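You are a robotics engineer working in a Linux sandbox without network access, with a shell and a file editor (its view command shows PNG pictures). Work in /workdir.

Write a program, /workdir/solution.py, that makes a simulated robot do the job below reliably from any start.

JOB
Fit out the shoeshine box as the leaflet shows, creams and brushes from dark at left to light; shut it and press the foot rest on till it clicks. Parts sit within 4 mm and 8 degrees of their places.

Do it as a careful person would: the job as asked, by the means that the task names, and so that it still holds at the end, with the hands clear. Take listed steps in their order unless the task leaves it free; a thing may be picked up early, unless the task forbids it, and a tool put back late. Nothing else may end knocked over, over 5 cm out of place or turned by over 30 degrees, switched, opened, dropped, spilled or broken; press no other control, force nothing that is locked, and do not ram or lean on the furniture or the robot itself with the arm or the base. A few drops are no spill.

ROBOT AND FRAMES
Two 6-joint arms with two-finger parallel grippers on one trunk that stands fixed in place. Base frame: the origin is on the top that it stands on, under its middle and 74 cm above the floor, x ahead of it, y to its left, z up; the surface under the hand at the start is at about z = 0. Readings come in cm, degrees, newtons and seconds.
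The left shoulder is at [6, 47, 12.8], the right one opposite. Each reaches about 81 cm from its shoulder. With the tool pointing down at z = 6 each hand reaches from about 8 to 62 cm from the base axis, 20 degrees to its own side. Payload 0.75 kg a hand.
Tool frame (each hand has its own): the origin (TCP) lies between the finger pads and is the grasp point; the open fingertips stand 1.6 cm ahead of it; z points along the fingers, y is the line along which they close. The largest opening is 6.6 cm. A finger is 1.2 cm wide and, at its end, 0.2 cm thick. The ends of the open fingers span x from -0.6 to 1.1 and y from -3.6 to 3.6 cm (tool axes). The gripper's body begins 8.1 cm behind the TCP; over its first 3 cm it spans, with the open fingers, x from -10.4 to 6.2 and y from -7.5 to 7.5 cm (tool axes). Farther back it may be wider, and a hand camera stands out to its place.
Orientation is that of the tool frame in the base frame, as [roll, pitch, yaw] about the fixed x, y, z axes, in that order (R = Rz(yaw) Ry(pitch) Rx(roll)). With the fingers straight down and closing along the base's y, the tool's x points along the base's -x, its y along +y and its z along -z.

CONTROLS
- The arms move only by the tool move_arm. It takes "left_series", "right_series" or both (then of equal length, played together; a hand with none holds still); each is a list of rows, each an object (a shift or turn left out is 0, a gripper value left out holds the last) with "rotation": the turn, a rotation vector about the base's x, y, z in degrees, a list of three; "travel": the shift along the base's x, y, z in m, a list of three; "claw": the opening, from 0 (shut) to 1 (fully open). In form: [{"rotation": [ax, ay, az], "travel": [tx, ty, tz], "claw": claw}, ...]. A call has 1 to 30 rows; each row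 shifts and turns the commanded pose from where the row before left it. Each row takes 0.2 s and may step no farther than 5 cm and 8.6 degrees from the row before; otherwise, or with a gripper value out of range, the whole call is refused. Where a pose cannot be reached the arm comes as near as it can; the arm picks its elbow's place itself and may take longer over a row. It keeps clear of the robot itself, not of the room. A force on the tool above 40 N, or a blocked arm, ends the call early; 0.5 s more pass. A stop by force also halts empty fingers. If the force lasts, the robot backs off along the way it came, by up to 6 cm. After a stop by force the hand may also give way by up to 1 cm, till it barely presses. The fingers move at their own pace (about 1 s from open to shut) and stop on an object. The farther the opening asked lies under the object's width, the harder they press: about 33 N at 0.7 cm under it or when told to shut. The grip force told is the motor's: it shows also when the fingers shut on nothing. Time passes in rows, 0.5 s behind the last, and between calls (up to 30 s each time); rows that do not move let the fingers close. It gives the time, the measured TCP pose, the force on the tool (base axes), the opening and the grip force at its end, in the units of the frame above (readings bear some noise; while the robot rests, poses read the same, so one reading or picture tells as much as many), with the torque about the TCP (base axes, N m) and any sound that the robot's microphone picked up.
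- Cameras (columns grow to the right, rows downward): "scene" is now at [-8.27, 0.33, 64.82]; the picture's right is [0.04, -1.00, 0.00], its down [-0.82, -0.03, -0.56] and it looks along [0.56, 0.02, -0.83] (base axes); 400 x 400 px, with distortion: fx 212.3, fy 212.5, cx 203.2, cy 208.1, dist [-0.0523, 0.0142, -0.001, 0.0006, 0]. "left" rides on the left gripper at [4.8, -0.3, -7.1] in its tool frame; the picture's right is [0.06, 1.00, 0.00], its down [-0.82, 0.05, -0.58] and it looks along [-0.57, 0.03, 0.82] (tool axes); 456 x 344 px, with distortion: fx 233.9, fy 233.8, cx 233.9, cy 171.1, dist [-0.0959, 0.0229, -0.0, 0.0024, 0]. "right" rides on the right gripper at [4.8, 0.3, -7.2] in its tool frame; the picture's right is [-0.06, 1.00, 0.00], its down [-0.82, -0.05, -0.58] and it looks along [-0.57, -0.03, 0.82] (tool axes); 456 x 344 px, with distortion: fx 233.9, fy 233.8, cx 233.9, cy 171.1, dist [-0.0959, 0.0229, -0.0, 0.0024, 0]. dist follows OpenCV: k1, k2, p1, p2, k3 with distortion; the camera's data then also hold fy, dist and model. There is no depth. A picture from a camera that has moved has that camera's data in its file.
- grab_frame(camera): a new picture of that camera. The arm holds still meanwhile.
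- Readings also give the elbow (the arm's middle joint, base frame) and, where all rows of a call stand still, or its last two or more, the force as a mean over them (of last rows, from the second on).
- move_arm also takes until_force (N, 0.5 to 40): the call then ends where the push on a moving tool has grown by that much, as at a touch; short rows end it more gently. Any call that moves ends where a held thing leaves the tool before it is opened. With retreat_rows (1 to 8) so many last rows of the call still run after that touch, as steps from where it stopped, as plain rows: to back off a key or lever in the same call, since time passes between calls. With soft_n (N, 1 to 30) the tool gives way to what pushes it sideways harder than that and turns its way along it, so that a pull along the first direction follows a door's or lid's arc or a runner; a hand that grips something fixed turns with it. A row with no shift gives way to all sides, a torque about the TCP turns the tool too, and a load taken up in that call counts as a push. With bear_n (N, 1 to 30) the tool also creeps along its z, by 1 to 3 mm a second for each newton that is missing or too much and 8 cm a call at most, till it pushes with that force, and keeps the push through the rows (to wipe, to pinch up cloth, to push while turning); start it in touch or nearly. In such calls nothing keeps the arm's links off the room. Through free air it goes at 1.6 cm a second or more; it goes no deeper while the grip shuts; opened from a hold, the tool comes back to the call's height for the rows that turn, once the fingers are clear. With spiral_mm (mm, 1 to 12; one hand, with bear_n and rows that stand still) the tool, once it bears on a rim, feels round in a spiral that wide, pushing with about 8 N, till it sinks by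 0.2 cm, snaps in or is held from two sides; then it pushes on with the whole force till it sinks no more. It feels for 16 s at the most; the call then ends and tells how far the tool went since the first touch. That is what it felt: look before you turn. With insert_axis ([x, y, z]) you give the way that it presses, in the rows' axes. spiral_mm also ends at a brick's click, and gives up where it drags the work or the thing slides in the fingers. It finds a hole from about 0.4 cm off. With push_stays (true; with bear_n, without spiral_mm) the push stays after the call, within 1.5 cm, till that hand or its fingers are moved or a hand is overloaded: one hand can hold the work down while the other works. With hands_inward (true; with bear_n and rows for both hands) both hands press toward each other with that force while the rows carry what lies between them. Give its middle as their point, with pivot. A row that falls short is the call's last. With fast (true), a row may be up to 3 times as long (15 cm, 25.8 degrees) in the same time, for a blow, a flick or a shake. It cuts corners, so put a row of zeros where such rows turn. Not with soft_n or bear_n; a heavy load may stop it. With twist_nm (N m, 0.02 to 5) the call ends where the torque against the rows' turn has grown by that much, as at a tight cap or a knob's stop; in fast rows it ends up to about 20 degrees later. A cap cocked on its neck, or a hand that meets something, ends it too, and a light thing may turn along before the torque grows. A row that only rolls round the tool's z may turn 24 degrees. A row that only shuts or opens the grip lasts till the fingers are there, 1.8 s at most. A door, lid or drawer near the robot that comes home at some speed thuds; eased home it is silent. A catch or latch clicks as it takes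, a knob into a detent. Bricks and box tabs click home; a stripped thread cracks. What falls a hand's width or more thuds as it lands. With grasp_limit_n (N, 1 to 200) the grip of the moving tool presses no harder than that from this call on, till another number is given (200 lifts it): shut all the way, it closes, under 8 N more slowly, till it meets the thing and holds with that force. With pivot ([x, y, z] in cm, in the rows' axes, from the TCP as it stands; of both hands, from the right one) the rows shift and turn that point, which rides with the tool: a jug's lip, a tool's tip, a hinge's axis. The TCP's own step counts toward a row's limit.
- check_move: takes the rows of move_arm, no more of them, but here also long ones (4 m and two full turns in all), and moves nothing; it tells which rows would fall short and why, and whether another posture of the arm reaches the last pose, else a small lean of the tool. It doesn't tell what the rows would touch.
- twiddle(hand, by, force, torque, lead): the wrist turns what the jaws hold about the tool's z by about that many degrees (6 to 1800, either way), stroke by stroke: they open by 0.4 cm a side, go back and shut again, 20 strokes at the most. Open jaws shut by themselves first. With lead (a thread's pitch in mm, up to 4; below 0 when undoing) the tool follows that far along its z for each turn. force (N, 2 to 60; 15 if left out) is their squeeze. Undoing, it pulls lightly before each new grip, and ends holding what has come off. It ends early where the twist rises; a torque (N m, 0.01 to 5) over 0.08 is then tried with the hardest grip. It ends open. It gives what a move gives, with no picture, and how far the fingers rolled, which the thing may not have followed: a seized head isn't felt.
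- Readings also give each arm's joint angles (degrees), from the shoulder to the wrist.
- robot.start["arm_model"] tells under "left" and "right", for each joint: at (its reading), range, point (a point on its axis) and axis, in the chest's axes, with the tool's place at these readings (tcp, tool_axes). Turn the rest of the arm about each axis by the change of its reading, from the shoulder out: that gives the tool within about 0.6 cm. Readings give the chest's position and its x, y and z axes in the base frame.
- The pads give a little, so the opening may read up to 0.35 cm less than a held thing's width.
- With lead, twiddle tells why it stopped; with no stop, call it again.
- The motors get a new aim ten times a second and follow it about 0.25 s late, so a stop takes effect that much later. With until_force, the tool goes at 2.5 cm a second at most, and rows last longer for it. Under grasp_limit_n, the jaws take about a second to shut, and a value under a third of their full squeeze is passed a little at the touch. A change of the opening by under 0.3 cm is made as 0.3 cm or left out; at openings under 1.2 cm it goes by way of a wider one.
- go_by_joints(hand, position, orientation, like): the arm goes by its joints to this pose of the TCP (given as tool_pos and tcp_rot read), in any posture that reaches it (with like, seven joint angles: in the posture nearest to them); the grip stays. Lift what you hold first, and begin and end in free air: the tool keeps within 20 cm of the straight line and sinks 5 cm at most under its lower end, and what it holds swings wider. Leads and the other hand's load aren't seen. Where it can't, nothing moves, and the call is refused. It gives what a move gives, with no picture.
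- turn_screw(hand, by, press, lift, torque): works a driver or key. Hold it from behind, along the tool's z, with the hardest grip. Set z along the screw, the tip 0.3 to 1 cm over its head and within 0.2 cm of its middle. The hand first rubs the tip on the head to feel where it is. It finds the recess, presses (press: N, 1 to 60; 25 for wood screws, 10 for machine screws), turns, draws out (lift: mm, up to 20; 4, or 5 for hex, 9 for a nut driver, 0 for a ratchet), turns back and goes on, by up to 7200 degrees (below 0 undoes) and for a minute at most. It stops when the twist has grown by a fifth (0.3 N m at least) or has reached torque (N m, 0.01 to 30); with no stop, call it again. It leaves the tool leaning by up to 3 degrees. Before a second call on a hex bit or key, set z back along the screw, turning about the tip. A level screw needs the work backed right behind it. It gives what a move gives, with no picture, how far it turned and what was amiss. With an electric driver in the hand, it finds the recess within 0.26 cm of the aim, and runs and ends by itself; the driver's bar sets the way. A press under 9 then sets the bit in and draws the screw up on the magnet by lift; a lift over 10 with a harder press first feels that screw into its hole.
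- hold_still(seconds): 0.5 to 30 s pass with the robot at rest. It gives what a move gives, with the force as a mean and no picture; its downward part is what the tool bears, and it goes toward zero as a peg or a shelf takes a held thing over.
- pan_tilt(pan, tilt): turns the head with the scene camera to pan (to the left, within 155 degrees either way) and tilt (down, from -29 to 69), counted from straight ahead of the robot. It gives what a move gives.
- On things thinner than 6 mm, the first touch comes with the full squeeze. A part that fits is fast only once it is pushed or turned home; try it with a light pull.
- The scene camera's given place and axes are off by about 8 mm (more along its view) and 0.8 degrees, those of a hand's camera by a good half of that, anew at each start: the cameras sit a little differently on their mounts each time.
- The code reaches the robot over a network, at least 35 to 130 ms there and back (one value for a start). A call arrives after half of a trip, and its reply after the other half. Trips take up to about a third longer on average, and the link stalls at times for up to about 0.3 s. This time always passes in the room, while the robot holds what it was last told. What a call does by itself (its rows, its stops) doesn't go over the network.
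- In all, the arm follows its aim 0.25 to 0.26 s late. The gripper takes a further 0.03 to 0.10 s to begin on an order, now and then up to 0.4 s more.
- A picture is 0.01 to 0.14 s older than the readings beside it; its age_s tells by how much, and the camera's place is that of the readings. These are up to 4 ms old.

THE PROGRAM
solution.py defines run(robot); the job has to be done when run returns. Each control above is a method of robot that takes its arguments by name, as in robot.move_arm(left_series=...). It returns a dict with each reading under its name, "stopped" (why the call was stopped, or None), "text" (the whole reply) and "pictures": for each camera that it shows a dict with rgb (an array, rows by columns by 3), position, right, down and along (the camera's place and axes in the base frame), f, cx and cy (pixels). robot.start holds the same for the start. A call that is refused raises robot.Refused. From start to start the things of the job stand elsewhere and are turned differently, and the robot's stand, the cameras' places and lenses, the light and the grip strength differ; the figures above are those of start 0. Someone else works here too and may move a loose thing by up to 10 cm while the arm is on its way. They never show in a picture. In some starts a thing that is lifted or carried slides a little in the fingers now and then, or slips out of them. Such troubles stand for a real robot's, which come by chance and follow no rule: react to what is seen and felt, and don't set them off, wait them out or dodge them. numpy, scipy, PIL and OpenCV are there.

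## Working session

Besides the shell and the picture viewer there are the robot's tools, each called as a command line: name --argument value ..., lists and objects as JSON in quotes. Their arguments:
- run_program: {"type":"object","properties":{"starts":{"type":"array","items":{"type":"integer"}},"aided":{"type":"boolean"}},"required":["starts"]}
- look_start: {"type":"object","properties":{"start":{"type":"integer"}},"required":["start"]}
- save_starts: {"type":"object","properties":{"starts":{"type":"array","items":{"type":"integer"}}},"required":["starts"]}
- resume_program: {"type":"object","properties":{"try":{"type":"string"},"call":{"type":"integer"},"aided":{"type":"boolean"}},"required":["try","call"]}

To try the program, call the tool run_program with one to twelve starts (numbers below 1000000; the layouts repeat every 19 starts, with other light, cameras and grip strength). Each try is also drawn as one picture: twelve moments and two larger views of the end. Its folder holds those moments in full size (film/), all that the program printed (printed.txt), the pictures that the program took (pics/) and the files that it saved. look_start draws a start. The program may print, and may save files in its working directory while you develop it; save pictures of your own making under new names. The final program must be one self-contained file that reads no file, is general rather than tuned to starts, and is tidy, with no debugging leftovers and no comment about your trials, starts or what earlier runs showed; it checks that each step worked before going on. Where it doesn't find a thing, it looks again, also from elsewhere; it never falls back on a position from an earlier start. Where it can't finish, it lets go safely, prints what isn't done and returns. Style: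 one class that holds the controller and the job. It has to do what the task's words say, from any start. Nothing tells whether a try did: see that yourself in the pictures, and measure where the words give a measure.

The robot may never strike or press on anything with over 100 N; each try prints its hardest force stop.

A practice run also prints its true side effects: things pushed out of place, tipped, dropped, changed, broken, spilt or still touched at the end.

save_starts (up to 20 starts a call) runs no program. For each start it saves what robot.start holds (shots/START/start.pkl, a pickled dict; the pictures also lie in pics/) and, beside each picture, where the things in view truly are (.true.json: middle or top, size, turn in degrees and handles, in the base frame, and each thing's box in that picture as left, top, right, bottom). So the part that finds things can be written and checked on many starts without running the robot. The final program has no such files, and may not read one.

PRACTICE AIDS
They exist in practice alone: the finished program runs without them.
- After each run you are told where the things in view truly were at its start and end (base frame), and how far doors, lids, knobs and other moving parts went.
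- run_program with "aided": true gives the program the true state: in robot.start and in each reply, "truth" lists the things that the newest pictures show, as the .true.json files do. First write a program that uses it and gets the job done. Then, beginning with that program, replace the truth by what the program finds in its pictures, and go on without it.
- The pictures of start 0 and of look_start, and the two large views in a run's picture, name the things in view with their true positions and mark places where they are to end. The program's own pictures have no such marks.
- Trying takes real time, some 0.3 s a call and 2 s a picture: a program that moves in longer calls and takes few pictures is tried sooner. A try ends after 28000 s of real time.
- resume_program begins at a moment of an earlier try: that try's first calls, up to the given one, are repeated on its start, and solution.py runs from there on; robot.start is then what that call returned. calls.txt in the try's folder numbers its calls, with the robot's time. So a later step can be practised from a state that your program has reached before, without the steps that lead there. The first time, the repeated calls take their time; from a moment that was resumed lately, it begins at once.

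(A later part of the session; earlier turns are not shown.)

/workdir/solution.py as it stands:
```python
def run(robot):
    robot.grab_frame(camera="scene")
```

resume_program --try "runs/039_start125" --call 517

```text
start 125: the program ran to its end; ended at 990 s after 1 calls; force stops 0; side effects: none; picture: runs/045_start125/film.png
truly, at the start (base frame, cm): long divider middle [63.0, -1.0, 2.9], turned 90.0 degrees; short divider middle [39.0, 21.0, 2.9], turned 90.0 degrees; short divider middle [39.0, 26.0, 2.9], turned 90.0 degrees; short divider middle [39.0, 31.0, 2.9], turned 90.0 degrees; black shoe cream middle [49.0, 30.5, 3.5], turned 90.0 degrees; brown shoe cream middle [49.0, 38.5, 3.5], turned 90.0 degrees; white shoe cream middle [49.0, 22.5, 3.5], turned 90.0 degrees; black shine brush middle [63.2, 37.5, 2.6], turned 90.0 degrees; cream shine brush middle [56.0, 37.5, 2.6], turned 90.0 degrees; round dauber middle [56.5, 21.0, 5.5], turned 90.0 degrees; round dauber middle [56.5, 27.0, 5.5], turned 90.0 degrees; shoe horn middle [39.0, 39.0, 6.2], turned 90.0 degrees; shoeshine lid middle [50.5, -29.8, 3.7], turned 180.0 degrees; foot rest middle [63.3, 23.1, 2.3], turned 90.0 degrees; shoeshine box leaflet middle [21.3, 5.2, 13.3], turned 87.0 degrees; shoeshine box middle [47.0, -0.2, 4.6], turned 90.0 degrees
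truly, at the end (base frame, cm): long divider middle [47.0, -0.5, 3.7], turned 90.0 degrees; short divider middle [43.0, -4.5, 3.7], turned 90.0 degrees; short divider middle [50.9, -0.5, 3.7], turned 90.0 degrees; black shoe cream middle [43.0, -8.5, 4.3], turned -101.0 degrees; brown shoe cream middle [43.1, -0.4, 4.3], turned -106.0 degrees; white shoe cream middle [43.0, 7.4, 4.3], turned 155.0 degrees; black shine brush middle [50.8, -6.5, 3.4], turned 89.0 degrees; cream shine brush middle [50.9, 5.7, 3.4], turned 90.0 degrees; round dauber middle [56.5, 21.0, 5.5], turned 90.0 degrees; round dauber middle [56.5, 27.0, 5.5], turned 90.0 degrees; shoe horn middle [39.0, 39.0, 6.2], turned 90.0 degrees; shoeshine lid middle [50.5, -29.8, 3.7], turned 180.0 degrees; foot rest middle [63.3, 23.1, 2.3], turned 90.0 degrees; yellow t-shirt middle [32.6, -56.4, 3.2], its own corners (two of the hem, then the upper outer ends) [[41.4, -55.6, 0.2], [34.1, -56.9, 0.1], [28.1, -46.6, 0.1], [38.5, -64.0, 0.1]], the middle of its top edge [23.9, -54.1, 0.2], 22% lying open; shoeshine box middle [46.9, -0.2, 4.6], turned 90.0 degrees; blue work board middle [50.5, 4.0, 1.6], turned 90.0 degrees
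```

resume_program --try "runs/039_start126" --call 474

```text
start 126: the program ran to its end; ended at 833 s after 1 calls; force stops 0; side effects: none; picture: runs/046_start126/film.png
truly, at the start (base frame, cm): long divider middle [63.0, -1.0, 2.9], turned 90.0 degrees; short divider middle [39.0, 21.0, 2.9], turned 90.0 degrees; short divider middle [39.0, 26.0, 2.9], turned 90.0 degrees; short divider middle [39.0, 31.0, 2.9], turned 90.0 degrees; black shoe cream middle [49.0, 30.5, 3.5], turned 90.0 degrees; brown shoe cream middle [49.0, 38.5, 3.5], turned 90.0 degrees; white shoe cream middle [49.0, 22.5, 3.5], turned 90.0 degrees; black shine brush middle [63.2, 37.5, 2.6], turned 90.0 degrees; cream shine brush middle [56.0, 37.5, 2.6], turned 90.0 degrees; round dauber middle [56.5, 21.0, 5.5], turned 90.0 degrees; round dauber middle [56.5, 27.0, 5.5], turned 90.0 degrees; shoe horn middle [39.0, 39.0, 6.2], turned 90.0 degrees; shoeshine lid middle [50.5, -29.8, 3.7], turned 180.0 degrees; foot rest middle [63.3, 23.1, 2.3], turned 90.0 degrees; shoeshine box middle [47.0, -0.2, 4.6], turned 90.0 degrees; shoeshine box leaflet middle [19.5, 10.4, 13.3], turned 93.0 degrees
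truly, at the end (base frame, cm): long divider middle [47.0, -0.5, 3.7], turned 90.0 degrees; short divider middle [50.9, -0.5, 3.7], turned 90.0 degrees; black shoe cream middle [43.2, -8.6, 4.3], turned 170.0 degrees; brown shoe cream middle [43.0, -0.5, 4.3], turned -112.0 degrees; white shoe cream middle [43.1, 7.5, 4.3], turned 88.0 degrees; black shine brush middle [50.9, -6.7, 3.4], turned 89.0 degrees; cream shine brush middle [50.8, 5.6, 3.4], turned 91.0 degrees; round dauber middle [56.5, 21.0, 5.5], turned 90.0 degrees; round dauber middle [56.5, 27.0, 5.5], turned 90.0 degrees; shoe horn middle [39.0, 39.0, 6.2], turned 90.0 degrees; shoeshine lid middle [50.5, -29.8, 3.7], turned 180.0 degrees; foot rest middle [63.3, 23.1, 2.3], turned 90.0 degrees; shoeshine box middle [47.0, -0.2, 4.6], turned 90.0 degrees; yellow t-shirt middle [32.6, -56.4, 3.2], its own corners (two of the hem, then the upper outer ends) [[41.4, -55.6, 0.2], [34.1, -56.9, 0.1], [28.1, -46.6, 0.1], [38.5, -64.0, 0.1]], the middle of its top edge [23.9, -54.1, 0.2], 22% lying open; blue work board middle [50.5, 4.0, 1.6], turned 90.0 degrees
```

resume_program --try "runs/039_start128" --call 455

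```text
start 128: the program ran to its end; ended at 801 s after 1 calls; force stops 0; side effects: none; picture: runs/047_start128/film.png
truly, at the start (base frame, cm): long divider middle [63.0, -1.0, 2.9], turned 90.0 degrees; short divider middle [39.0, 21.0, 2.9], turned 90.0 degrees; short divider middle [39.0, 26.0, 2.9], turned 90.0 degrees; short divider middle [39.0, 31.0, 2.9], turned 90.0 degrees; black shoe cream middle [49.0, 30.5, 3.5], turned 90.0 degrees; brown shoe cream middle [49.0, 38.5, 3.5], turned 90.0 degrees; white shoe cream middle [49.0, 22.5, 3.5], turned 90.0 degrees; black shine brush middle [63.2, 37.5, 2.6], turned 90.0 degrees; cream shine brush middle [56.0, 37.5, 2.6], turned 90.0 degrees; round dauber middle [56.5, 21.0, 5.5], turned 90.0 degrees; round dauber middle [56.5, 27.0, 5.5], turned 90.0 degrees; shoe horn middle [39.0, 39.0, 6.2], turned 90.0 degrees; shoeshine lid middle [50.5, -29.8, 3.7], turned 180.0 degrees; foot rest middle [63.3, 23.1, 2.3], turned 90.0 degrees; shoeshine box leaflet middle [20.3, 1.9, 13.3], turned 86.0 degrees; shoeshine box middle [47.0, -0.2, 4.6], turned 90.0 degrees
truly, at the end (base frame, cm): long divider middle [46.9, -0.5, 3.7], turned 90.0 degrees; short divider middle [50.8, -0.5, 3.7], turned 90.0 degrees; black shoe cream middle [43.0, -8.5, 4.3], turned -119.0 degrees; brown shoe cream middle [43.0, -0.4, 4.3], turned -116.0 degrees; white shoe cream middle [43.1, 7.4, 4.3], turned -148.0 degrees; black shine brush middle [51.0, -6.6, 3.4], turned 90.0 degrees; cream shine brush middle [51.0, 5.4, 3.4], turned 89.0 degrees; round dauber middle [56.5, 21.0, 5.5], turned 90.0 degrees; round dauber middle [56.5, 27.0, 5.5], turned 90.0 degrees; shoe horn middle [39.0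, 39.0, 6.2], turned 90.0 degrees; shoeshine lid middle [50.5, -29.8, 3.7], turned 180.0 degrees; foot rest middle [63.3, 23.1, 2.3], turned 90.0 degrees; shoeshine box middle [47.0, -0.2, 4.6], turned 90.0 degrees; yellow t-shirt middle [32.6, -56.4, 3.2], its own corners (two of the hem, then the upper outer ends) [[41.4, -55.6, 0.2], [34.1, -56.9, 0.1], [28.1, -46.6, 0.1], [38.5, -64.0, 0.1]], the middle of its top edge [23.9, -54.1, 0.2], 22% lying open; blue work board middle [50.5, 4.0, 1.6], turned 90.0 degrees; shoeshine box leaflet middle [20.3, 1.9, 13.3], turned 86.0 degrees
```

resume_program --try "runs/039_start129" --call 459

```text
start 129: the program ran to its end; ended at 776 s after 1 calls; force stops 0; side effects: none; picture: runs/048_start129/film.png
truly, at the start (base frame, cm): long divider middle [63.0, -1.0, 2.9], turned 90.0 degrees; short divider middle [39.0, 21.0, 2.9], turned 90.0 degrees; short divider middle [39.0, 26.0, 2.9], turned 90.0 degrees; short divider middle [39.0, 31.0, 2.9], turned 90.0 degrees; black shoe cream middle [49.0, 30.5, 3.5], turned 90.0 degrees; brown shoe cream middle [49.0, 38.5, 3.5], turned 90.0 degrees; white shoe cream middle [49.0, 22.5, 3.5], turned 90.0 degrees; black shine brush middle [63.2, 37.5, 2.6], turned 90.0 degrees; cream shine brush middle [56.0, 37.5, 2.6], turned 90.0 degrees; round dauber middle [56.5, 21.0, 5.5], turned 90.0 degrees; round dauber middle [56.5, 27.0, 5.5], turned 90.0 degrees; shoe horn middle [39.0, 39.0, 6.2], turned 90.0 degrees; shoeshine lid middle [50.5, -29.8, 3.7], turned 180.0 degrees; foot rest middle [63.3, 23.1, 2.3], turned 90.0 degrees; shoeshine box leaflet middle [21.6, -6.9, 13.3], turned 93.0 degrees; shoeshine box middle [47.0, -0.2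, 4.6], turned 90.0 degrees
truly, at the end (base frame, cm): long divider middle [47.0, -0.6, 3.7], turned 90.0 degrees; short divider middle [43.1, 3.4, 3.7], turned 90.0 degrees; short divider middle [50.8, -0.6, 3.7], turned 90.0 degrees; black shoe cream middle [43.2, -8.6, 4.3], turned -107.0 degrees; brown shoe cream middle [43.1, -0.6, 4.3], turned -153.0 degrees; white shoe cream middle [43.1, 7.6, 4.3], turned 62.0 degrees; black shine brush middle [50.8, -6.7, 3.4], turned 89.0 degrees; cream shine brush middle [50.9, 5.7, 3.4], turned 91.0 degrees; round dauber middle [56.5, 21.0, 5.5], turned 90.0 degrees; round dauber middle [56.5, 27.0, 5.5], turned 90.0 degrees; shoe horn middle [39.0, 39.0, 6.2], turned 90.0 degrees; shoeshine lid middle [50.5, -29.8, 3.7], turned 180.0 degrees; foot rest middle [63.3, 23.1, 2.3], turned 90.0 degrees; yellow t-shirt middle [32.6, -56.4, 3.2], its own corners (two of the hem, then the upper outer ends) [[41.4, -55.6, 0.2], [34.1, -56.9, 0.1], [28.1, -46.6, 0.1], [38.5, -64.0, 0.1]], the middle of its top edge [23.9, -54.1, 0.2], 22% lying open; shoeshine box middle [47.0, -0.2, 4.6], turned 90.0 degrees; shoeshine box leaflet middle [21.6, -6.9, 13.3], turned 93.0 degrees
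```

resume_program --try "runs/039_start131" --call 464

```text
start 131: the program ran to its end; ended at 837 s after 1 calls; force stops 0; side effects: none; picture: runs/049_start131/film.png
truly, at the start (base frame, cm): long divider middle [63.0, -1.0, 2.9], turned 90.0 degrees; short divider middle [39.0, 21.0, 2.9], turned 90.0 degrees; short divider middle [39.0, 26.0, 2.9], turned 90.0 degrees; short divider middle [39.0, 31.0, 2.9], turned 90.0 degrees; black shoe cream middle [49.0, 30.5, 3.5], turned 90.0 degrees; brown shoe cream middle [49.0, 38.5, 3.5], turned 90.0 degrees; white shoe cream middle [49.0, 22.5, 3.5], turned 90.0 degrees; black shine brush middle [63.2, 37.5, 2.6], turned 90.0 degrees; cream shine brush middle [56.0, 37.5, 2.6], turned 90.0 degrees; round dauber middle [56.5, 21.0, 5.5], turned 90.0 degrees; round dauber middle [56.5, 27.0, 5.5], turned 90.0 degrees; shoe horn middle [39.0, 39.0, 6.2], turned 90.0 degrees; shoeshine lid middle [50.5, -29.8, 3.7], turned 180.0 degrees; foot rest middle [63.3, 23.1, 2.3], turned 90.0 degrees; shoeshine box leaflet middle [19.0, -3.5, 13.3], turned 89.0 degrees; shoeshine box middle [47.0, -0.2, 4.6], turned 90.0 degrees
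truly, at the end (base frame, cm): long divider middle [47.0, -0.5, 3.7], turned 90.0 degrees; black shoe cream middle [43.1, -8.6, 4.3], turned 25.0 degrees; brown shoe cream middle [43.1, -0.5, 4.3], turned 117.0 degrees; white shoe cream middle [43.1, 7.5, 4.3], turned 101.0 degrees; black shine brush middle [50.9, -6.5, 3.4], turned 91.0 degrees; cream shine brush middle [50.7, 5.8, 3.4], turned 90.0 degrees; round dauber middle [56.5, 21.0, 5.5], turned 90.0 degrees; round dauber middle [56.5, 27.0, 5.5], turned 90.0 degrees; shoe horn middle [39.0, 39.0, 6.2], turned 90.0 degrees; shoeshine lid middle [50.5, -29.8, 3.7], turned 180.0 degrees; foot rest middle [63.3, 23.1, 2.3], turned 90.0 degrees; yellow t-shirt middle [32.6, -56.4, 3.2], its own corners (two of the hem, then the upper outer ends) [[41.4, -55.6, 0.2], [34.1, -56.9, 0.1], [28.1, -46.6, 0.1], [38.5, -64.0, 0.1]], the middle of its top edge [23.9, -54.1, 0.2], 22% lying open; shoeshine box middle [47.0, -0.2, 4.6], turned 90.0 degrees; blue work board middle [50.5, 4.0, 1.6], turned 90.0 degrees; shoeshine box leaflet middle [19.0, -3.5, 13.3], turned 89.0 degrees
```

resume_program --try "runs/039_start132" --call 530

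```text
start 132: the program ran to its end; ended at 1015 s after 1 calls; force stops 0; side effects: none; picture: runs/050_start132/film.png
truly, at the start (base frame, cm): long divider middle [63.0, -1.0, 2.9], turned 90.0 degrees; short divider middle [39.0, 21.0, 2.9], turned 90.0 degrees; short divider middle [39.0, 26.0, 2.9], turned 90.0 degrees; short divider middle [39.0, 31.0, 2.9], turned 90.0 degrees; black shoe cream middle [49.0, 30.5, 3.5], turned 90.0 degrees; brown shoe cream middle [49.0, 38.5, 3.5], turned 90.0 degrees; white shoe cream middle [49.0, 22.5, 3.5], turned 90.0 degrees; black shine brush middle [63.2, 37.5, 2.6], turned 90.0 degrees; cream shine brush middle [56.0, 37.5, 2.6], turned 90.0 degrees; round dauber middle [56.5, 21.0, 5.5], turned 90.0 degrees; round dauber middle [56.5, 27.0, 5.5], turned 90.0 degrees; shoe horn middle [39.0, 39.0, 6.2], turned 90.0 degrees; shoeshine lid middle [50.5, -29.8, 3.7], turned 180.0 degrees; foot rest middle [63.3, 23.1, 2.3], turned 90.0 degrees; shoeshine box leaflet middle [19.8, 6.4, 13.3], turned 89.0 degrees; shoeshine box middle [47.0, -0.2, 4.6], turned 90.0 degrees
truly, at the end (base frame, cm): long divider middle [47.0, -0.5, 3.7], turned 90.0 degrees; short divider middle [51.0, -0.5, 3.7], turned -90.0 degrees; short divider middle [43.2, 3.4, 3.7], turned 90.0 degrees; short divider middle [43.2, -4.5, 3.7], turned -90.0 degrees; black shoe cream middle [43.2, -8.6, 4.3], turned -139.0 degrees; brown shoe cream middle [43.1, -0.5, 4.3], turned 80.0 degrees; white shoe cream middle [43.1, 7.5, 4.3], turned -164.0 degrees; black shine brush middle [50.9, -6.6, 3.4], turned 88.0 degrees; cream shine brush middle [51.0, 5.6, 3.4], turned 92.0 degrees; round dauber middle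 [56.5, 21.0, 5.5], turned 90.0 degrees; round dauber middle [56.5, 27.0, 5.5], turned 90.0 degrees; shoe horn middle [39.0, 39.0, 6.2], turned 90.0 degrees; shoeshine lid middle [50.5, -29.8, 3.7], turned 180.0 degrees; foot rest middle [63.3, 23.1, 2.3], turned 90.0 degrees; shoeshine box middle [47.0, -0.2, 4.6], turned 90.0 degrees; yellow t-shirt middle [32.6, -56.4, 3.2], its own corners (two of the hem, then the upper outer ends) [[41.4, -55.6, 0.2], [34.1, -56.9, 0.1], [28.1, -46.6, 0.1], [38.5, -64.0, 0.1]], the middle of its top edge [23.9, -54.1, 0.2], 22% lying open
```

resume_program --try "runs/039_start133" --call 457

```text
start 133: the program ran to its end; ended at 812 s after 1 calls; force stops 0; side effects: none; picture: runs/051_start133/film.png
truly, at the start (base frame, cm): long divider middle [63.0, -1.0, 2.9], turned 90.0 degrees; short divider middle [39.0, 21.0, 2.9], turned 90.0 degrees; short divider middle [39.0, 26.0, 2.9], turned 90.0 degrees; short divider middle [39.0, 31.0, 2.9], turned 90.0 degrees; black shoe cream middle [49.0, 30.5, 3.5], turned 90.0 degrees; brown shoe cream middle [49.0, 38.5, 3.5], turned 90.0 degrees; white shoe cream middle [49.0, 22.5, 3.5], turned 90.0 degrees; black shine brush middle [63.2, 37.5, 2.6], turned 90.0 degrees; cream shine brush middle [56.0, 37.5, 2.6], turned 90.0 degrees; round dauber middle [56.5, 21.0, 5.5], turned 90.0 degrees; round dauber middle [56.5, 27.0, 5.5], turned 90.0 degrees; shoe horn middle [39.0, 39.0, 6.2], turned 90.0 degrees; shoeshine lid middle [50.5, -29.8, 3.7], turned 180.0 degrees; foot rest middle [63.3, 23.1, 2.3], turned 90.0 degrees; shoeshine box leaflet middle [19.7, 5.7, 13.3], turned 84.0 degrees; shoeshine box middle [47.0, -0.2, 4.6], turned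 90.0 degrees
truly, at the end (base frame, cm): long divider middle [47.0, -0.5, 3.7], turned 90.0 degrees; short divider middle [43.1, -4.5, 3.7], turned 90.0 degrees; short divider middle [43.1, 3.5, 3.7], turned 90.0 degrees; short divider middle [50.9, -0.5, 3.7], turned 90.0 degrees; black shoe cream middle [43.1, -8.5, 4.3], turned -135.0 degrees; brown shoe cream middle [43.2, -0.4, 4.3], turned 74.0 degrees; white shoe cream middle [43.2, 7.6, 4.3], turned 147.0 degrees; black shine brush middle [50.9, -6.5, 3.4], turned 90.0 degrees; cream shine brush middle [50.9, 5.7, 3.4], turned 92.0 degrees; round dauber middle [56.5, 21.0, 5.5], turned 90.0 degrees; round dauber middle [56.5, 27.0, 5.5], turned 90.0 degrees; shoe horn middle [39.0, 39.0, 6.2], turned 90.0 degrees; shoeshine lid middle [50.5, -29.8, 3.7], turned 180.0 degrees; foot rest middle [63.3, 23.1, 2.3], turned 90.0 degrees; shoeshine box middle [47.0, -0.2, 4.6], turned 90.0 degrees; yellow t-shirt middle [32.6, -56.4, 3.2], its own corners (two of the hem, then the upper outer ends) [[41.4, -55.6, 0.2], [34.1, -56.9, 0.1], [28.1, -46.6, 0.1], [38.5, -64.0, 0.1]], the middle of its top edge [23.9, -54.1, 0.2], 22% lying open
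```

```bash
cd /workdir && cp dev/clean_v3.py solution.py && cmp solution.py runs/039_start133/solution.py && echo restored; sed -n 1,22p solution.py; tail -62 solution.py
```

```text
restored
"""Fit out the shoeshine box with two arms.

Lengths are in cm and angles in degrees; poses are 4 x 4 matrices. One Kalman
filter holds the poses of all things and the errors of the arms and cameras.
It is fed by fitting the edges of small solid models to the pictures. Grasps,
hand-overs and paths are searched against the same models.
"""
from collections import Counter
from functools import lru_cache
from types import SimpleNamespace

import cv2
import numpy as np
from scipy.linalg import block_diag
from scipy.spatial import ConvexHull
from scipy.spatial.transform import Rotation

HANDS = ("left", "right")
X, Y, Z = np.eye(3)


# ---------------------------------------------------------------- geometry
        if not self.surveyed:
            return self.survey()
        for thing in self.things[1:]:
            if thing.step is None:
                self.loosen(thing, 0.1 * self.stray(thing))
        if self.reached_for:
            self.forget(self.reached_for)
            self.reached_for = None
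        self.look(self.head)
        self.take_stock()

    def work(self):
        in_order = False
        while len(self.done) < len(STEPS):
            try:
                if not in_order or self.in_doubt():
                    self.recover()
                in_order = False
                self.do_step(min(set(range(len(STEPS))) - self.done))
                in_order, self.setbacks = True, 0
            except self.troubles as trouble:
                print("Setback:", trouble)
                in_order, self.setbacks = False, self.setbacks + 1
                if self.setbacks > SETBACKS:
                    return

    def withdraw_hands(self):
        """Set down whatever is still held, and bring both hands clear."""
        for _ in range(3):
            try:
                for arm in self.arms:
                    self.draw_back(arm)
                for arm in self.arms:
                    if arm.held:
                        self.set_down(arm)
                        self.draw_back(arm)
                for arm in self.arms:
                    self.park(arm)
                return
            except self.troubles as trouble:
                print("Setback:", trouble)

    def report(self):
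        offsets = {thing.step: self.offset(thing, thing.step) for thing in self.things
                   if thing.step in self.done and not thing.parent.lost and self.misplacement(thing) < 1.3}
        for step, (kind, _, _) in enumerate(STEPS):
            if step not in offsets:
                print(f"Not done: the {kind} is not in its place.")
        if len(offsets) == len(STEPS):
            shifts, turns = np.array([offsets[step] for step in range(len(STEPS))]).swapaxes(0, 1)
            measures = {"mm aside": 10 * norm(shifts[:, :2]), "mm high": 10 * shifts[:, 2], "degrees": norm(turns)}
            print("Done. The worst offsets seen: " + ", ".join(
                f"{values.max():.1f} {name} ({STEPS[values.argmax()][0]})" for name, values in measures.items()))

    def run(self):
        self.work()
        self.withdraw_hands()
        self.report()


def run(robot):
    ShoeshineJob(robot).run()
```

run_program --starts '[134,135,136,137,138,139,140]'

```text
start 134: the program ran to its end; ended at 1244 s after 678 calls; force stops 0; side effects: none; picture: runs/052_start134/film.png
truly, at the start (base frame, cm): long divider middle [63.0, -1.0, 2.9], turned 90.0 degrees; short divider middle [39.0, 21.0, 2.9], turned 90.0 degrees; short divider middle [39.0, 26.0, 2.9], turned 90.0 degrees; short divider middle [39.0, 31.0, 2.9], turned 90.0 degrees; black shoe cream middle [49.0, 30.5, 3.5], turned 90.0 degrees; brown shoe cream middle [49.0, 38.5, 3.5], turned 90.0 degrees; white shoe cream middle [49.0, 22.5, 3.5], turned 90.0 degrees; black shine brush middle [63.2, 37.5, 2.6], turned 90.0 degrees; cream shine brush middle [56.0, 37.5, 2.6], turned 90.0 degrees; round dauber middle [56.5, 21.0, 5.5], turned 90.0 degrees; round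 dauber middle [56.5, 27.0, 5.5], turned 90.0 degrees; shoe horn middle [39.0, 39.0, 6.2], turned 90.0 degrees; shoeshine lid middle [50.5, -29.8, 3.7], turned 180.0 degrees; foot rest middle [63.3, 23.1, 2.3], turned 90.0 degrees; shoeshine box middle [47.0, -0.2, 4.6], turned 90.0 degrees; shoeshine box leaflet middle [19.6, 9.7, 13.3], turned 87.0 degrees
truly, at the end (base frame, cm): round dauber middle [43.9, 14.3, 6.3], turned 27.0 degrees; round dauber middle [50.1, 14.4, 6.3], turned 61.0 degrees; shoe horn middle [47.1, -15.3, 7.0], turned 90.0 degrees; shoeshine lid middle [47.0, -0.6, 10.4], turned 90.0 degrees; foot rest middle [47.0, -0.4, 13.5], turned 90.0 degrees; yellow t-shirt middle [32.6, -56.4, 3.2], its own corners (two of the hem, then the upper outer ends) [[41.4, -55.6, 0.2], [34.1, -56.9, 0.1], [28.1, -46.6, 0.1], [38.5, -64.0, 0.1]], the middle of its top edge [23.9, -54.1, 0.2], 22% lying open
Done. The worst offsets seen: 1.7 mm aside (black brush), 0.9 mm high (long divider), 1.2 degrees (cream brush)

start 135: the program ran to its end; ended at 1110 s after 622 calls; force stops 0; side effects: none; picture: runs/052_start135/film.png
truly, at the start (base frame, cm): long divider middle [63.0, -1.0, 2.9], turned 90.0 degrees; short divider middle [39.0, 21.0, 2.9], turned 90.0 degrees; short divider middle [39.0, 26.0, 2.9], turned 90.0 degrees; short divider middle [39.0, 31.0, 2.9], turned 90.0 degrees; black shoe cream middle [49.0, 30.5, 3.5], turned 90.0 degrees; brown shoe cream middle [49.0, 38.5, 3.5], turned 90.0 degrees; white shoe cream middle [49.0, 22.5, 3.5], turned 90.0 degrees; black shine brush middle [63.2, 37.5, 2.6], turned 90.0 degrees; cream shine brush middle [56.0, 37.5, 2.6], turned 90.0 degrees; round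 dauber middle [56.5, 21.0, 5.5], turned 90.0 degrees; round dauber middle [56.5, 27.0, 5.5], turned 90.0 degrees; shoe horn middle [39.0, 39.0, 6.2], turned 90.0 degrees; shoeshine lid middle [50.5, -29.8, 3.7], turned 180.0 degrees; foot rest middle [63.3, 23.1, 2.3], turned 90.0 degrees; shoeshine box leaflet middle [20.1, -6.0, 13.3], turned 96.0 degrees; shoeshine box middle [47.0, -0.2, 4.6], turned 90.0 degrees
truly, at the end (base frame, cm): round dauber middle [50.3, 14.4, 6.3], turned -6.0 degrees; round dauber middle [43.8, 14.3, 6.3], turned 68.0 degrees; shoe horn middle [47.1, -15.3, 7.0], turned 90.0 degrees; shoeshine lid middle [47.0, -0.6, 10.4], turned 90.0 degrees; foot rest middle [47.0, -0.5, 13.5], turned 90.0 degrees; yellow t-shirt middle [32.6, -56.4, 3.2], its own corners (two of the hem, then the upper outer ends) [[41.4, -55.6, 0.2], [34.1, -56.9, 0.1], [28.1, -46.6, 0.1], [38.5, -64.0, 0.1]], the middle of its top edge [23.9, -54.1, 0.2], 22% lying open
Done. The worst offsets seen: 2.5 mm aside (black brush), 0.9 mm high (long divider), 1.5 degrees (black brush)

start 136: the program ran to its end; ended at 1319 s after 721 calls; force stops 0; side effects: none; picture: runs/052_start136/film.png
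truly, at the start (base frame, cm): long divider middle [63.0, -1.0, 2.9], turned 90.0 degrees; short divider middle [39.0, 21.0, 2.9], turned 90.0 degrees; short divider middle [39.0, 26.0, 2.9], turned 90.0 degrees; short divider middle [39.0, 31.0, 2.9], turned 90.0 degrees; black shoe cream middle [49.0, 30.5, 3.5], turned 90.0 degrees; brown shoe cream middle [49.0, 38.5, 3.5], turned 90.0 degrees; white shoe cream middle [49.0, 22.5, 3.5], turned 90.0 degrees; black shine brush middle [63.2, 37.5, 2.6], turned 90.0 degrees; cream shine brush middle [56.0, 37.5, 2.6], turned 90.0 degrees; round dauber middle [56.5, 21.0, 5.5], turned 90.0 degrees; round dauber middle [56.5, 27.0, 5.5], turned 90.0 degrees; shoe horn middle [39.0, 39.0, 6.2], turned 90.0 degrees; shoeshine lid middle [50.5, -29.8, 3.7], turned 180.0 degrees; foot rest middle [63.3, 23.1, 2.3], turned 90.0 degrees; shoeshine box middle [47.0, -0.2, 4.6], turned 90.0 degrees; shoeshine box leaflet middle [19.4, 11.5, 13.3], turned 94.0 degrees
truly, at the end (base frame, cm): round dauber middle [43.8, 14.3, 6.3], turned -34.0 degrees; round dauber middle [50.1, 14.4, 6.3], turned -11.0 degrees; shoe horn middle [47.0, -15.3, 7.0], turned 90.0 degrees; shoeshine lid middle [47.0, -0.6, 10.4], turned 90.0 degrees; foot rest middle [47.0, -0.4, 13.5], turned 90.0 degrees; yellow t-shirt middle [32.6, -56.4, 3.2], its own corners (two of the hem, then the upper outer ends) [[41.4, -55.6, 0.2], [34.1, -56.9, 0.1], [28.1, -46.6, 0.1], [38.5, -64.0, 0.1]], the middle of its top edge [23.9, -54.1, 0.2], 22% lying open
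Setback: the pictures do not agree on: board, box, cream brush
Setback: not where it was: brown cream
Done. The worst offsets seen: 2.4 mm aside (black brush), 1.0 mm high (long divider), 1.1 degrees (dauber)

start 137: the program ran to its end; ended at 1507 s after 734 calls; force stops 0; side effects: none; picture: runs/052_start137/film.png
truly, at the start (base frame, cm): long divider middle [63.0, -1.0, 2.9], turned 90.0 degrees; short divider middle [39.0, 21.0, 2.9], turned 90.0 degrees; short divider middle [39.0, 26.0, 2.9], turned 90.0 degrees; short divider middle [39.0, 31.0, 2.9], turned 90.0 degrees; black shoe cream middle [49.0, 30.5, 3.5], turned 90.0 degrees; brown shoe cream middle [49.0, 38.5, 3.5], turned 90.0 degrees; white shoe cream middle [49.0, 22.5, 3.5], turned 90.0 degrees; black shine brush middle [63.2, 37.5, 2.6], turned 90.0 degrees; cream shine brush middle [56.0, 37.5, 2.6], turned 90.0 degrees; round dauber middle [56.5, 21.0, 5.5], turned 90.0 degrees; round dauber middle [56.5, 27.0, 5.5], turned 90.0 degrees; shoe horn middle [39.0, 39.0, 6.2], turned 90.0 degrees; shoeshine lid middle [50.5, -29.8, 3.7], turned 180.0 degrees; foot rest middle [63.3, 23.1, 2.3], turned 90.0 degrees; shoeshine box middle [47.0, -0.2, 4.6], turned 90.0 degrees; shoeshine box leaflet middle [18.6, 9.5, 13.3], turned 91.0 degrees
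truly, at the end (base frame, cm): round dauber middle [50.2, 14.3, 6.3], turned 75.0 degrees; round dauber middle [43.8, 14.3, 6.3], turned 4.0 degrees; shoe horn middle [40.6, 17.1, 1.1], turned -57.0 degrees; shoeshine lid middle [47.0, -0.6, 10.4], turned 90.0 degrees; foot rest middle [47.0, -0.4, 13.5], turned 90.0 degrees; yellow t-shirt middle [32.6, -56.4, 3.2], its own corners (two of the hem, then the upper outer ends) [[41.4, -55.6, 0.2], [34.1, -56.9, 0.1], [28.1, -46.6, 0.1], [38.5, -64.0, 0.1]], the middle of its top edge [23.9, -54.1, 0.2], 22% lying open
Setback: the shoe horn has slipped out of the fingers
Setback: no way to get the shoe horn to its place
Setback: no way to get the shoe horn to its place
Setback: no way to get the shoe horn to its place
Setback: no way to get the shoe horn to its place
Setback: no way to get the shoe horn to its place
Setback: no way to get the shoe horn to its place
Setback: no way to get the shoe horn to its place
Setback: no way to get the shoe horn to its place
Not done: the shoe horn is not in its place.

start 138: the program ran to its end; ended at 1276 s after 702 calls; force stops 0; side effects: none; picture: runs/052_start138/film.png
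truly, at the start (base frame, cm): long divider middle [63.0, -1.0, 2.9], turned 90.0 degrees; short divider middle [39.0, 21.0, 2.9], turned 90.0 degrees; short divider middle [39.0, 26.0, 2.9], turned 90.0 degrees; short divider middle [39.0, 31.0, 2.9], turned 90.0 degrees; black shoe cream middle [49.0, 30.5, 3.5], turned 90.0 degrees; brown shoe cream middle [49.0, 38.5, 3.5], turned 90.0 degrees; white shoe cream middle [49.0, 22.5, 3.5], turned 90.0 degrees; black shine brush middle [63.2, 37.5, 2.6], turned 90.0 degrees; cream shine brush middle [56.0, 37.5, 2.6], turned 90.0 degrees; round dauber middle [56.5, 21.0, 5.5], turned 90.0 degrees; round dauber middle [56.5, 27.0, 5.5], turned 90.0 degrees; shoe horn middle [39.0, 39.0, 6.2], turned 90.0 degrees; shoeshine lid middle [50.5, -29.8, 3.7], turned 180.0 degrees; foot rest middle [63.3, 23.1, 2.3], turned 90.0 degrees; shoeshine box leaflet middle [20.6, 4.3, 13.3], turned 86.0 degrees; shoeshine box middle [47.0, -0.2, 4.6], turned 90.0 degrees
truly, at the end (base frame, cm): round dauber middle [49.6, 14.6, 6.3], turned 75.0 degrees; round dauber middle [43.3, 14.6, 6.3], turned -6.0 degrees; shoe horn middle [46.8, -15.0, 7.0], turned 91.0 degrees; shoeshine lid middle [46.7, -0.3, 10.4], turned 91.0 degrees; foot rest middle [46.7, -0.1, 13.5], turned 91.0 degrees; yellow t-shirt middle [32.6, -56.4, 3.2], its own corners (two of the hem, then the upper outer ends) [[41.4, -55.6, 0.2], [34.1, -56.9, 0.1], [28.1, -46.6, 0.1], [38.5, -64.0, 0.1]], the middle of its top edge [23.9, -54.1, 0.2], 22% lying open
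Done. The worst offsets seen: 1.9 mm aside (cream brush), 1.0 mm high (short divider), 3.4 degrees (black brush)

start 139: the program ran to its end; ended at 1319 s after 731 calls; force stops 0; side effects: none; picture: runs/052_start139/film.png
truly, at the start (base frame, cm): long divider middle [63.0, -1.0, 2.9], turned 90.0 degrees; short divider middle [39.0, 21.0, 2.9], turned 90.0 degrees; short divider middle [39.0, 26.0, 2.9], turned 90.0 degrees; short divider middle [39.0, 31.0, 2.9], turned 90.0 degrees; black shoe cream middle [49.0, 30.5, 3.5], turned 90.0 degrees; brown shoe cream middle [49.0, 38.5, 3.5], turned 90.0 degrees; white shoe cream middle [49.0, 22.5, 3.5], turned 90.0 degrees; black shine brush middle [63.2, 37.5, 2.6], turned 90.0 degrees; cream shine brush middle [56.0, 37.5, 2.6], turned 90.0 degrees; round dauber middle [56.5, 21.0, 5.5], turned 90.0 degrees; round dauber middle [56.5, 27.0, 5.5], turned 90.0 degrees; shoe horn middle [39.0, 39.0, 6.2], turned 90.0 degrees; shoeshine lid middle [50.5, -29.8, 3.7], turned 180.0 degrees; foot rest middle [63.3, 23.1, 2.3], turned 90.0 degrees; shoeshine box leaflet middle [19.2, 3.2, 13.3], turned 94.0 degrees; shoeshine box middle [47.0, -0.2, 4.6], turned 90.0 degrees
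truly, at the end (base frame, cm): round dauber middle [50.3, 14.3, 6.3], turned -66.0 degrees; round dauber middle [43.8, 14.3, 6.3], turned 82.0 degrees; shoe horn middle [47.1, -15.4, 7.0], turned 90.0 degrees; shoeshine lid middle [47.1, -0.5, 10.4], turned 90.0 degrees; foot rest middle [47.1, -0.4, 13.5], turned 90.0 degrees; yellow t-shirt middle [32.6, -56.4, 3.2], its own corners (two of the hem, then the upper outer ends) [[41.4, -55.6, 0.2], [34.1, -56.9, 0.1], [28.1, -46.6, 0.1], [38.5, -64.0, 0.1]], the middle of its top edge [23.9, -54.1, 0.2], 22% lying open
Setback: not where it was: black brush
Done. The worst offsets seen: 2.2 mm aside (white cream), 1.0 mm high (shoe horn), 1.1 degrees (dauber)

start 140: the program ran to its end; ended at 1530 s after 802 calls; force stops 0; side effects: none; picture: runs/052_start140/film.png
truly, at the start (base frame, cm): long divider middle [63.0, -1.0, 2.9], turned 90.0 degrees; short divider middle [39.0, 21.0, 2.9], turned 90.0 degrees; short divider middle [39.0, 26.0, 2.9], turned 90.0 degrees; short divider middle [39.0, 31.0, 2.9], turned 90.0 degrees; black shoe cream middle [49.0, 30.5, 3.5], turned 90.0 degrees; brown shoe cream middle [49.0, 38.5, 3.5], turned 90.0 degrees; white shoe cream middle [49.0, 22.5, 3.5], turned 90.0 degrees; black shine brush middle [63.2, 37.5, 2.6], turned 90.0 degrees; cream shine brush middle [56.0, 37.5, 2.6], turned 90.0 degrees; round dauber middle [56.5, 21.0, 5.5], turned 90.0 degrees; round dauber middle [56.5, 27.0, 5.5], turned 90.0 degrees; shoe horn middle [39.0, 39.0, 6.2], turned 90.0 degrees; shoeshine lid middle [50.5, -29.8, 3.7], turned 180.0 degrees; foot rest middle [63.3, 23.1, 2.3], turned 90.0 degrees; shoeshine box middle [47.0, -0.2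, 4.6], turned 90.0 degrees; shoeshine box leaflet middle [20.3, 9.5, 13.3], turned 87.0 degrees
truly, at the end (base frame, cm): round dauber middle [43.9, 14.4, 6.3], turned 76.0 degrees; round dauber middle [50.2, 14.4, 6.3], turned 73.0 degrees; shoe horn middle [47.1, -15.4, 7.0], turned 90.0 degrees; shoeshine lid middle [47.0, -0.6, 10.4], turned 90.0 degrees; foot rest middle [47.0, -0.4, 13.5], turned 90.0 degrees; yellow t-shirt middle [32.6, -56.4, 3.2], its own corners (two of the hem, then the upper outer ends) [[41.4, -55.6, 0.2], [34.1, -56.9, 0.1], [28.1, -46.6, 0.1], [38.5, -64.0, 0.1]], the middle of its top edge [23.9, -54.1, 0.2], 22% lying open
Setback: not where it was: short divider
Setback: not where it was: black cream
Setback: the lid has slipped out of the fingers
Setback: the foot rest has slipped out of the fingers
Done. The worst offsets seen: 1.0 mm aside (black cream), 1.2 mm high (shoe horn), 1.2 degrees (black brush)
```

```bash
cd /workdir && cmp solution.py dev/clean_v3.py && echo same; tail -75 runs/052_start137/calls.txt | awk '{printf "%s:%s:%s ", $1,$2,substr($4,1,1)}'; echo; ls runs/052_start137/pics | grep png | tail -40 | tr '\n' ' '
```

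```text
same
660:1220.1:m 661:1220.2:g 662:1224.9:m 663:1225.0:g 664:1233.0:m 665:1233.1:g 666:1239.6:m 667:1246.2:m 668:1246.4:g 669:1257.2:m 670:1257.3:g 671:1261.5:m 672:1261.6:g 673:1268.2:m 674:1268.3:g 675:1277.2:m 676:1277.4:g 677:1286.0:m 678:1286.1:g 679:1291.8:m 680:1291.9:g 681:1298.3:m 682:1304.0:m 683:1304.1:g 684:1310.7:m 685:1315.2:m 686:1315.3:g 687:1323.0:m 688:1326.7:m 689:1326.8:g 690:1335.8:m 691:1340.6:m 692:1340.8:g 693:1352.7:m 694:1352.8:g 695:1356.2:m 696:1356.3:g 697:1360.4:m 698:1360.5:g 699:1370.2:m 700:1370.3:g 701:1379.0:m 702:1379.2:g 703:1386.2:m 704:1389.1:m 705:1389.2:g 706:1395.7:m 707:1399.2:m 708:1399.3:g 709:1406.0:m 710:1410.8:m 711:1411.0:g 712:1420.7:m 713:1425.2:m 714:1425.3:g 715:1435.7:m 716:1435.8:g 717:1442.2:m 718:1442.3:g 719:1449.0:m 720:1454.3:m 721:1454.4:g 722:1460.5:m 723:1460.7:g 724:1470.6:m 725:1470.7:g 726:1474.9:m 727:1475.1:g 728:1479.8:m 729:1484.7:m 730:1484.8:g 731:1492.9:m 732:1498.2:m 733:1498.3:g 734:1506.8:m 
684_left.png 688_scene.png 689_left.png 691_left.png 696_left.png 701_scene.png 704_left.png 707_right.png 710_left.png 712_scene.png 714_left.png 716_left.png 719_right.png 721_scene.png 723_left.png 725_left.png 727_left.png 729_scene.png 731_right.png 734_left.png 737_right.png 740_left.png 743_right.png 745_scene.png 747_left.png 749_left.png 751_left.png 753_scene.png 756_right.png 759_left.png 762_right.png 765_left.png 767_scene.png 769_right.png 772_left.png 774_left.png 776_scene.png 778_left.png 781_right.png 784_left.png 
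```

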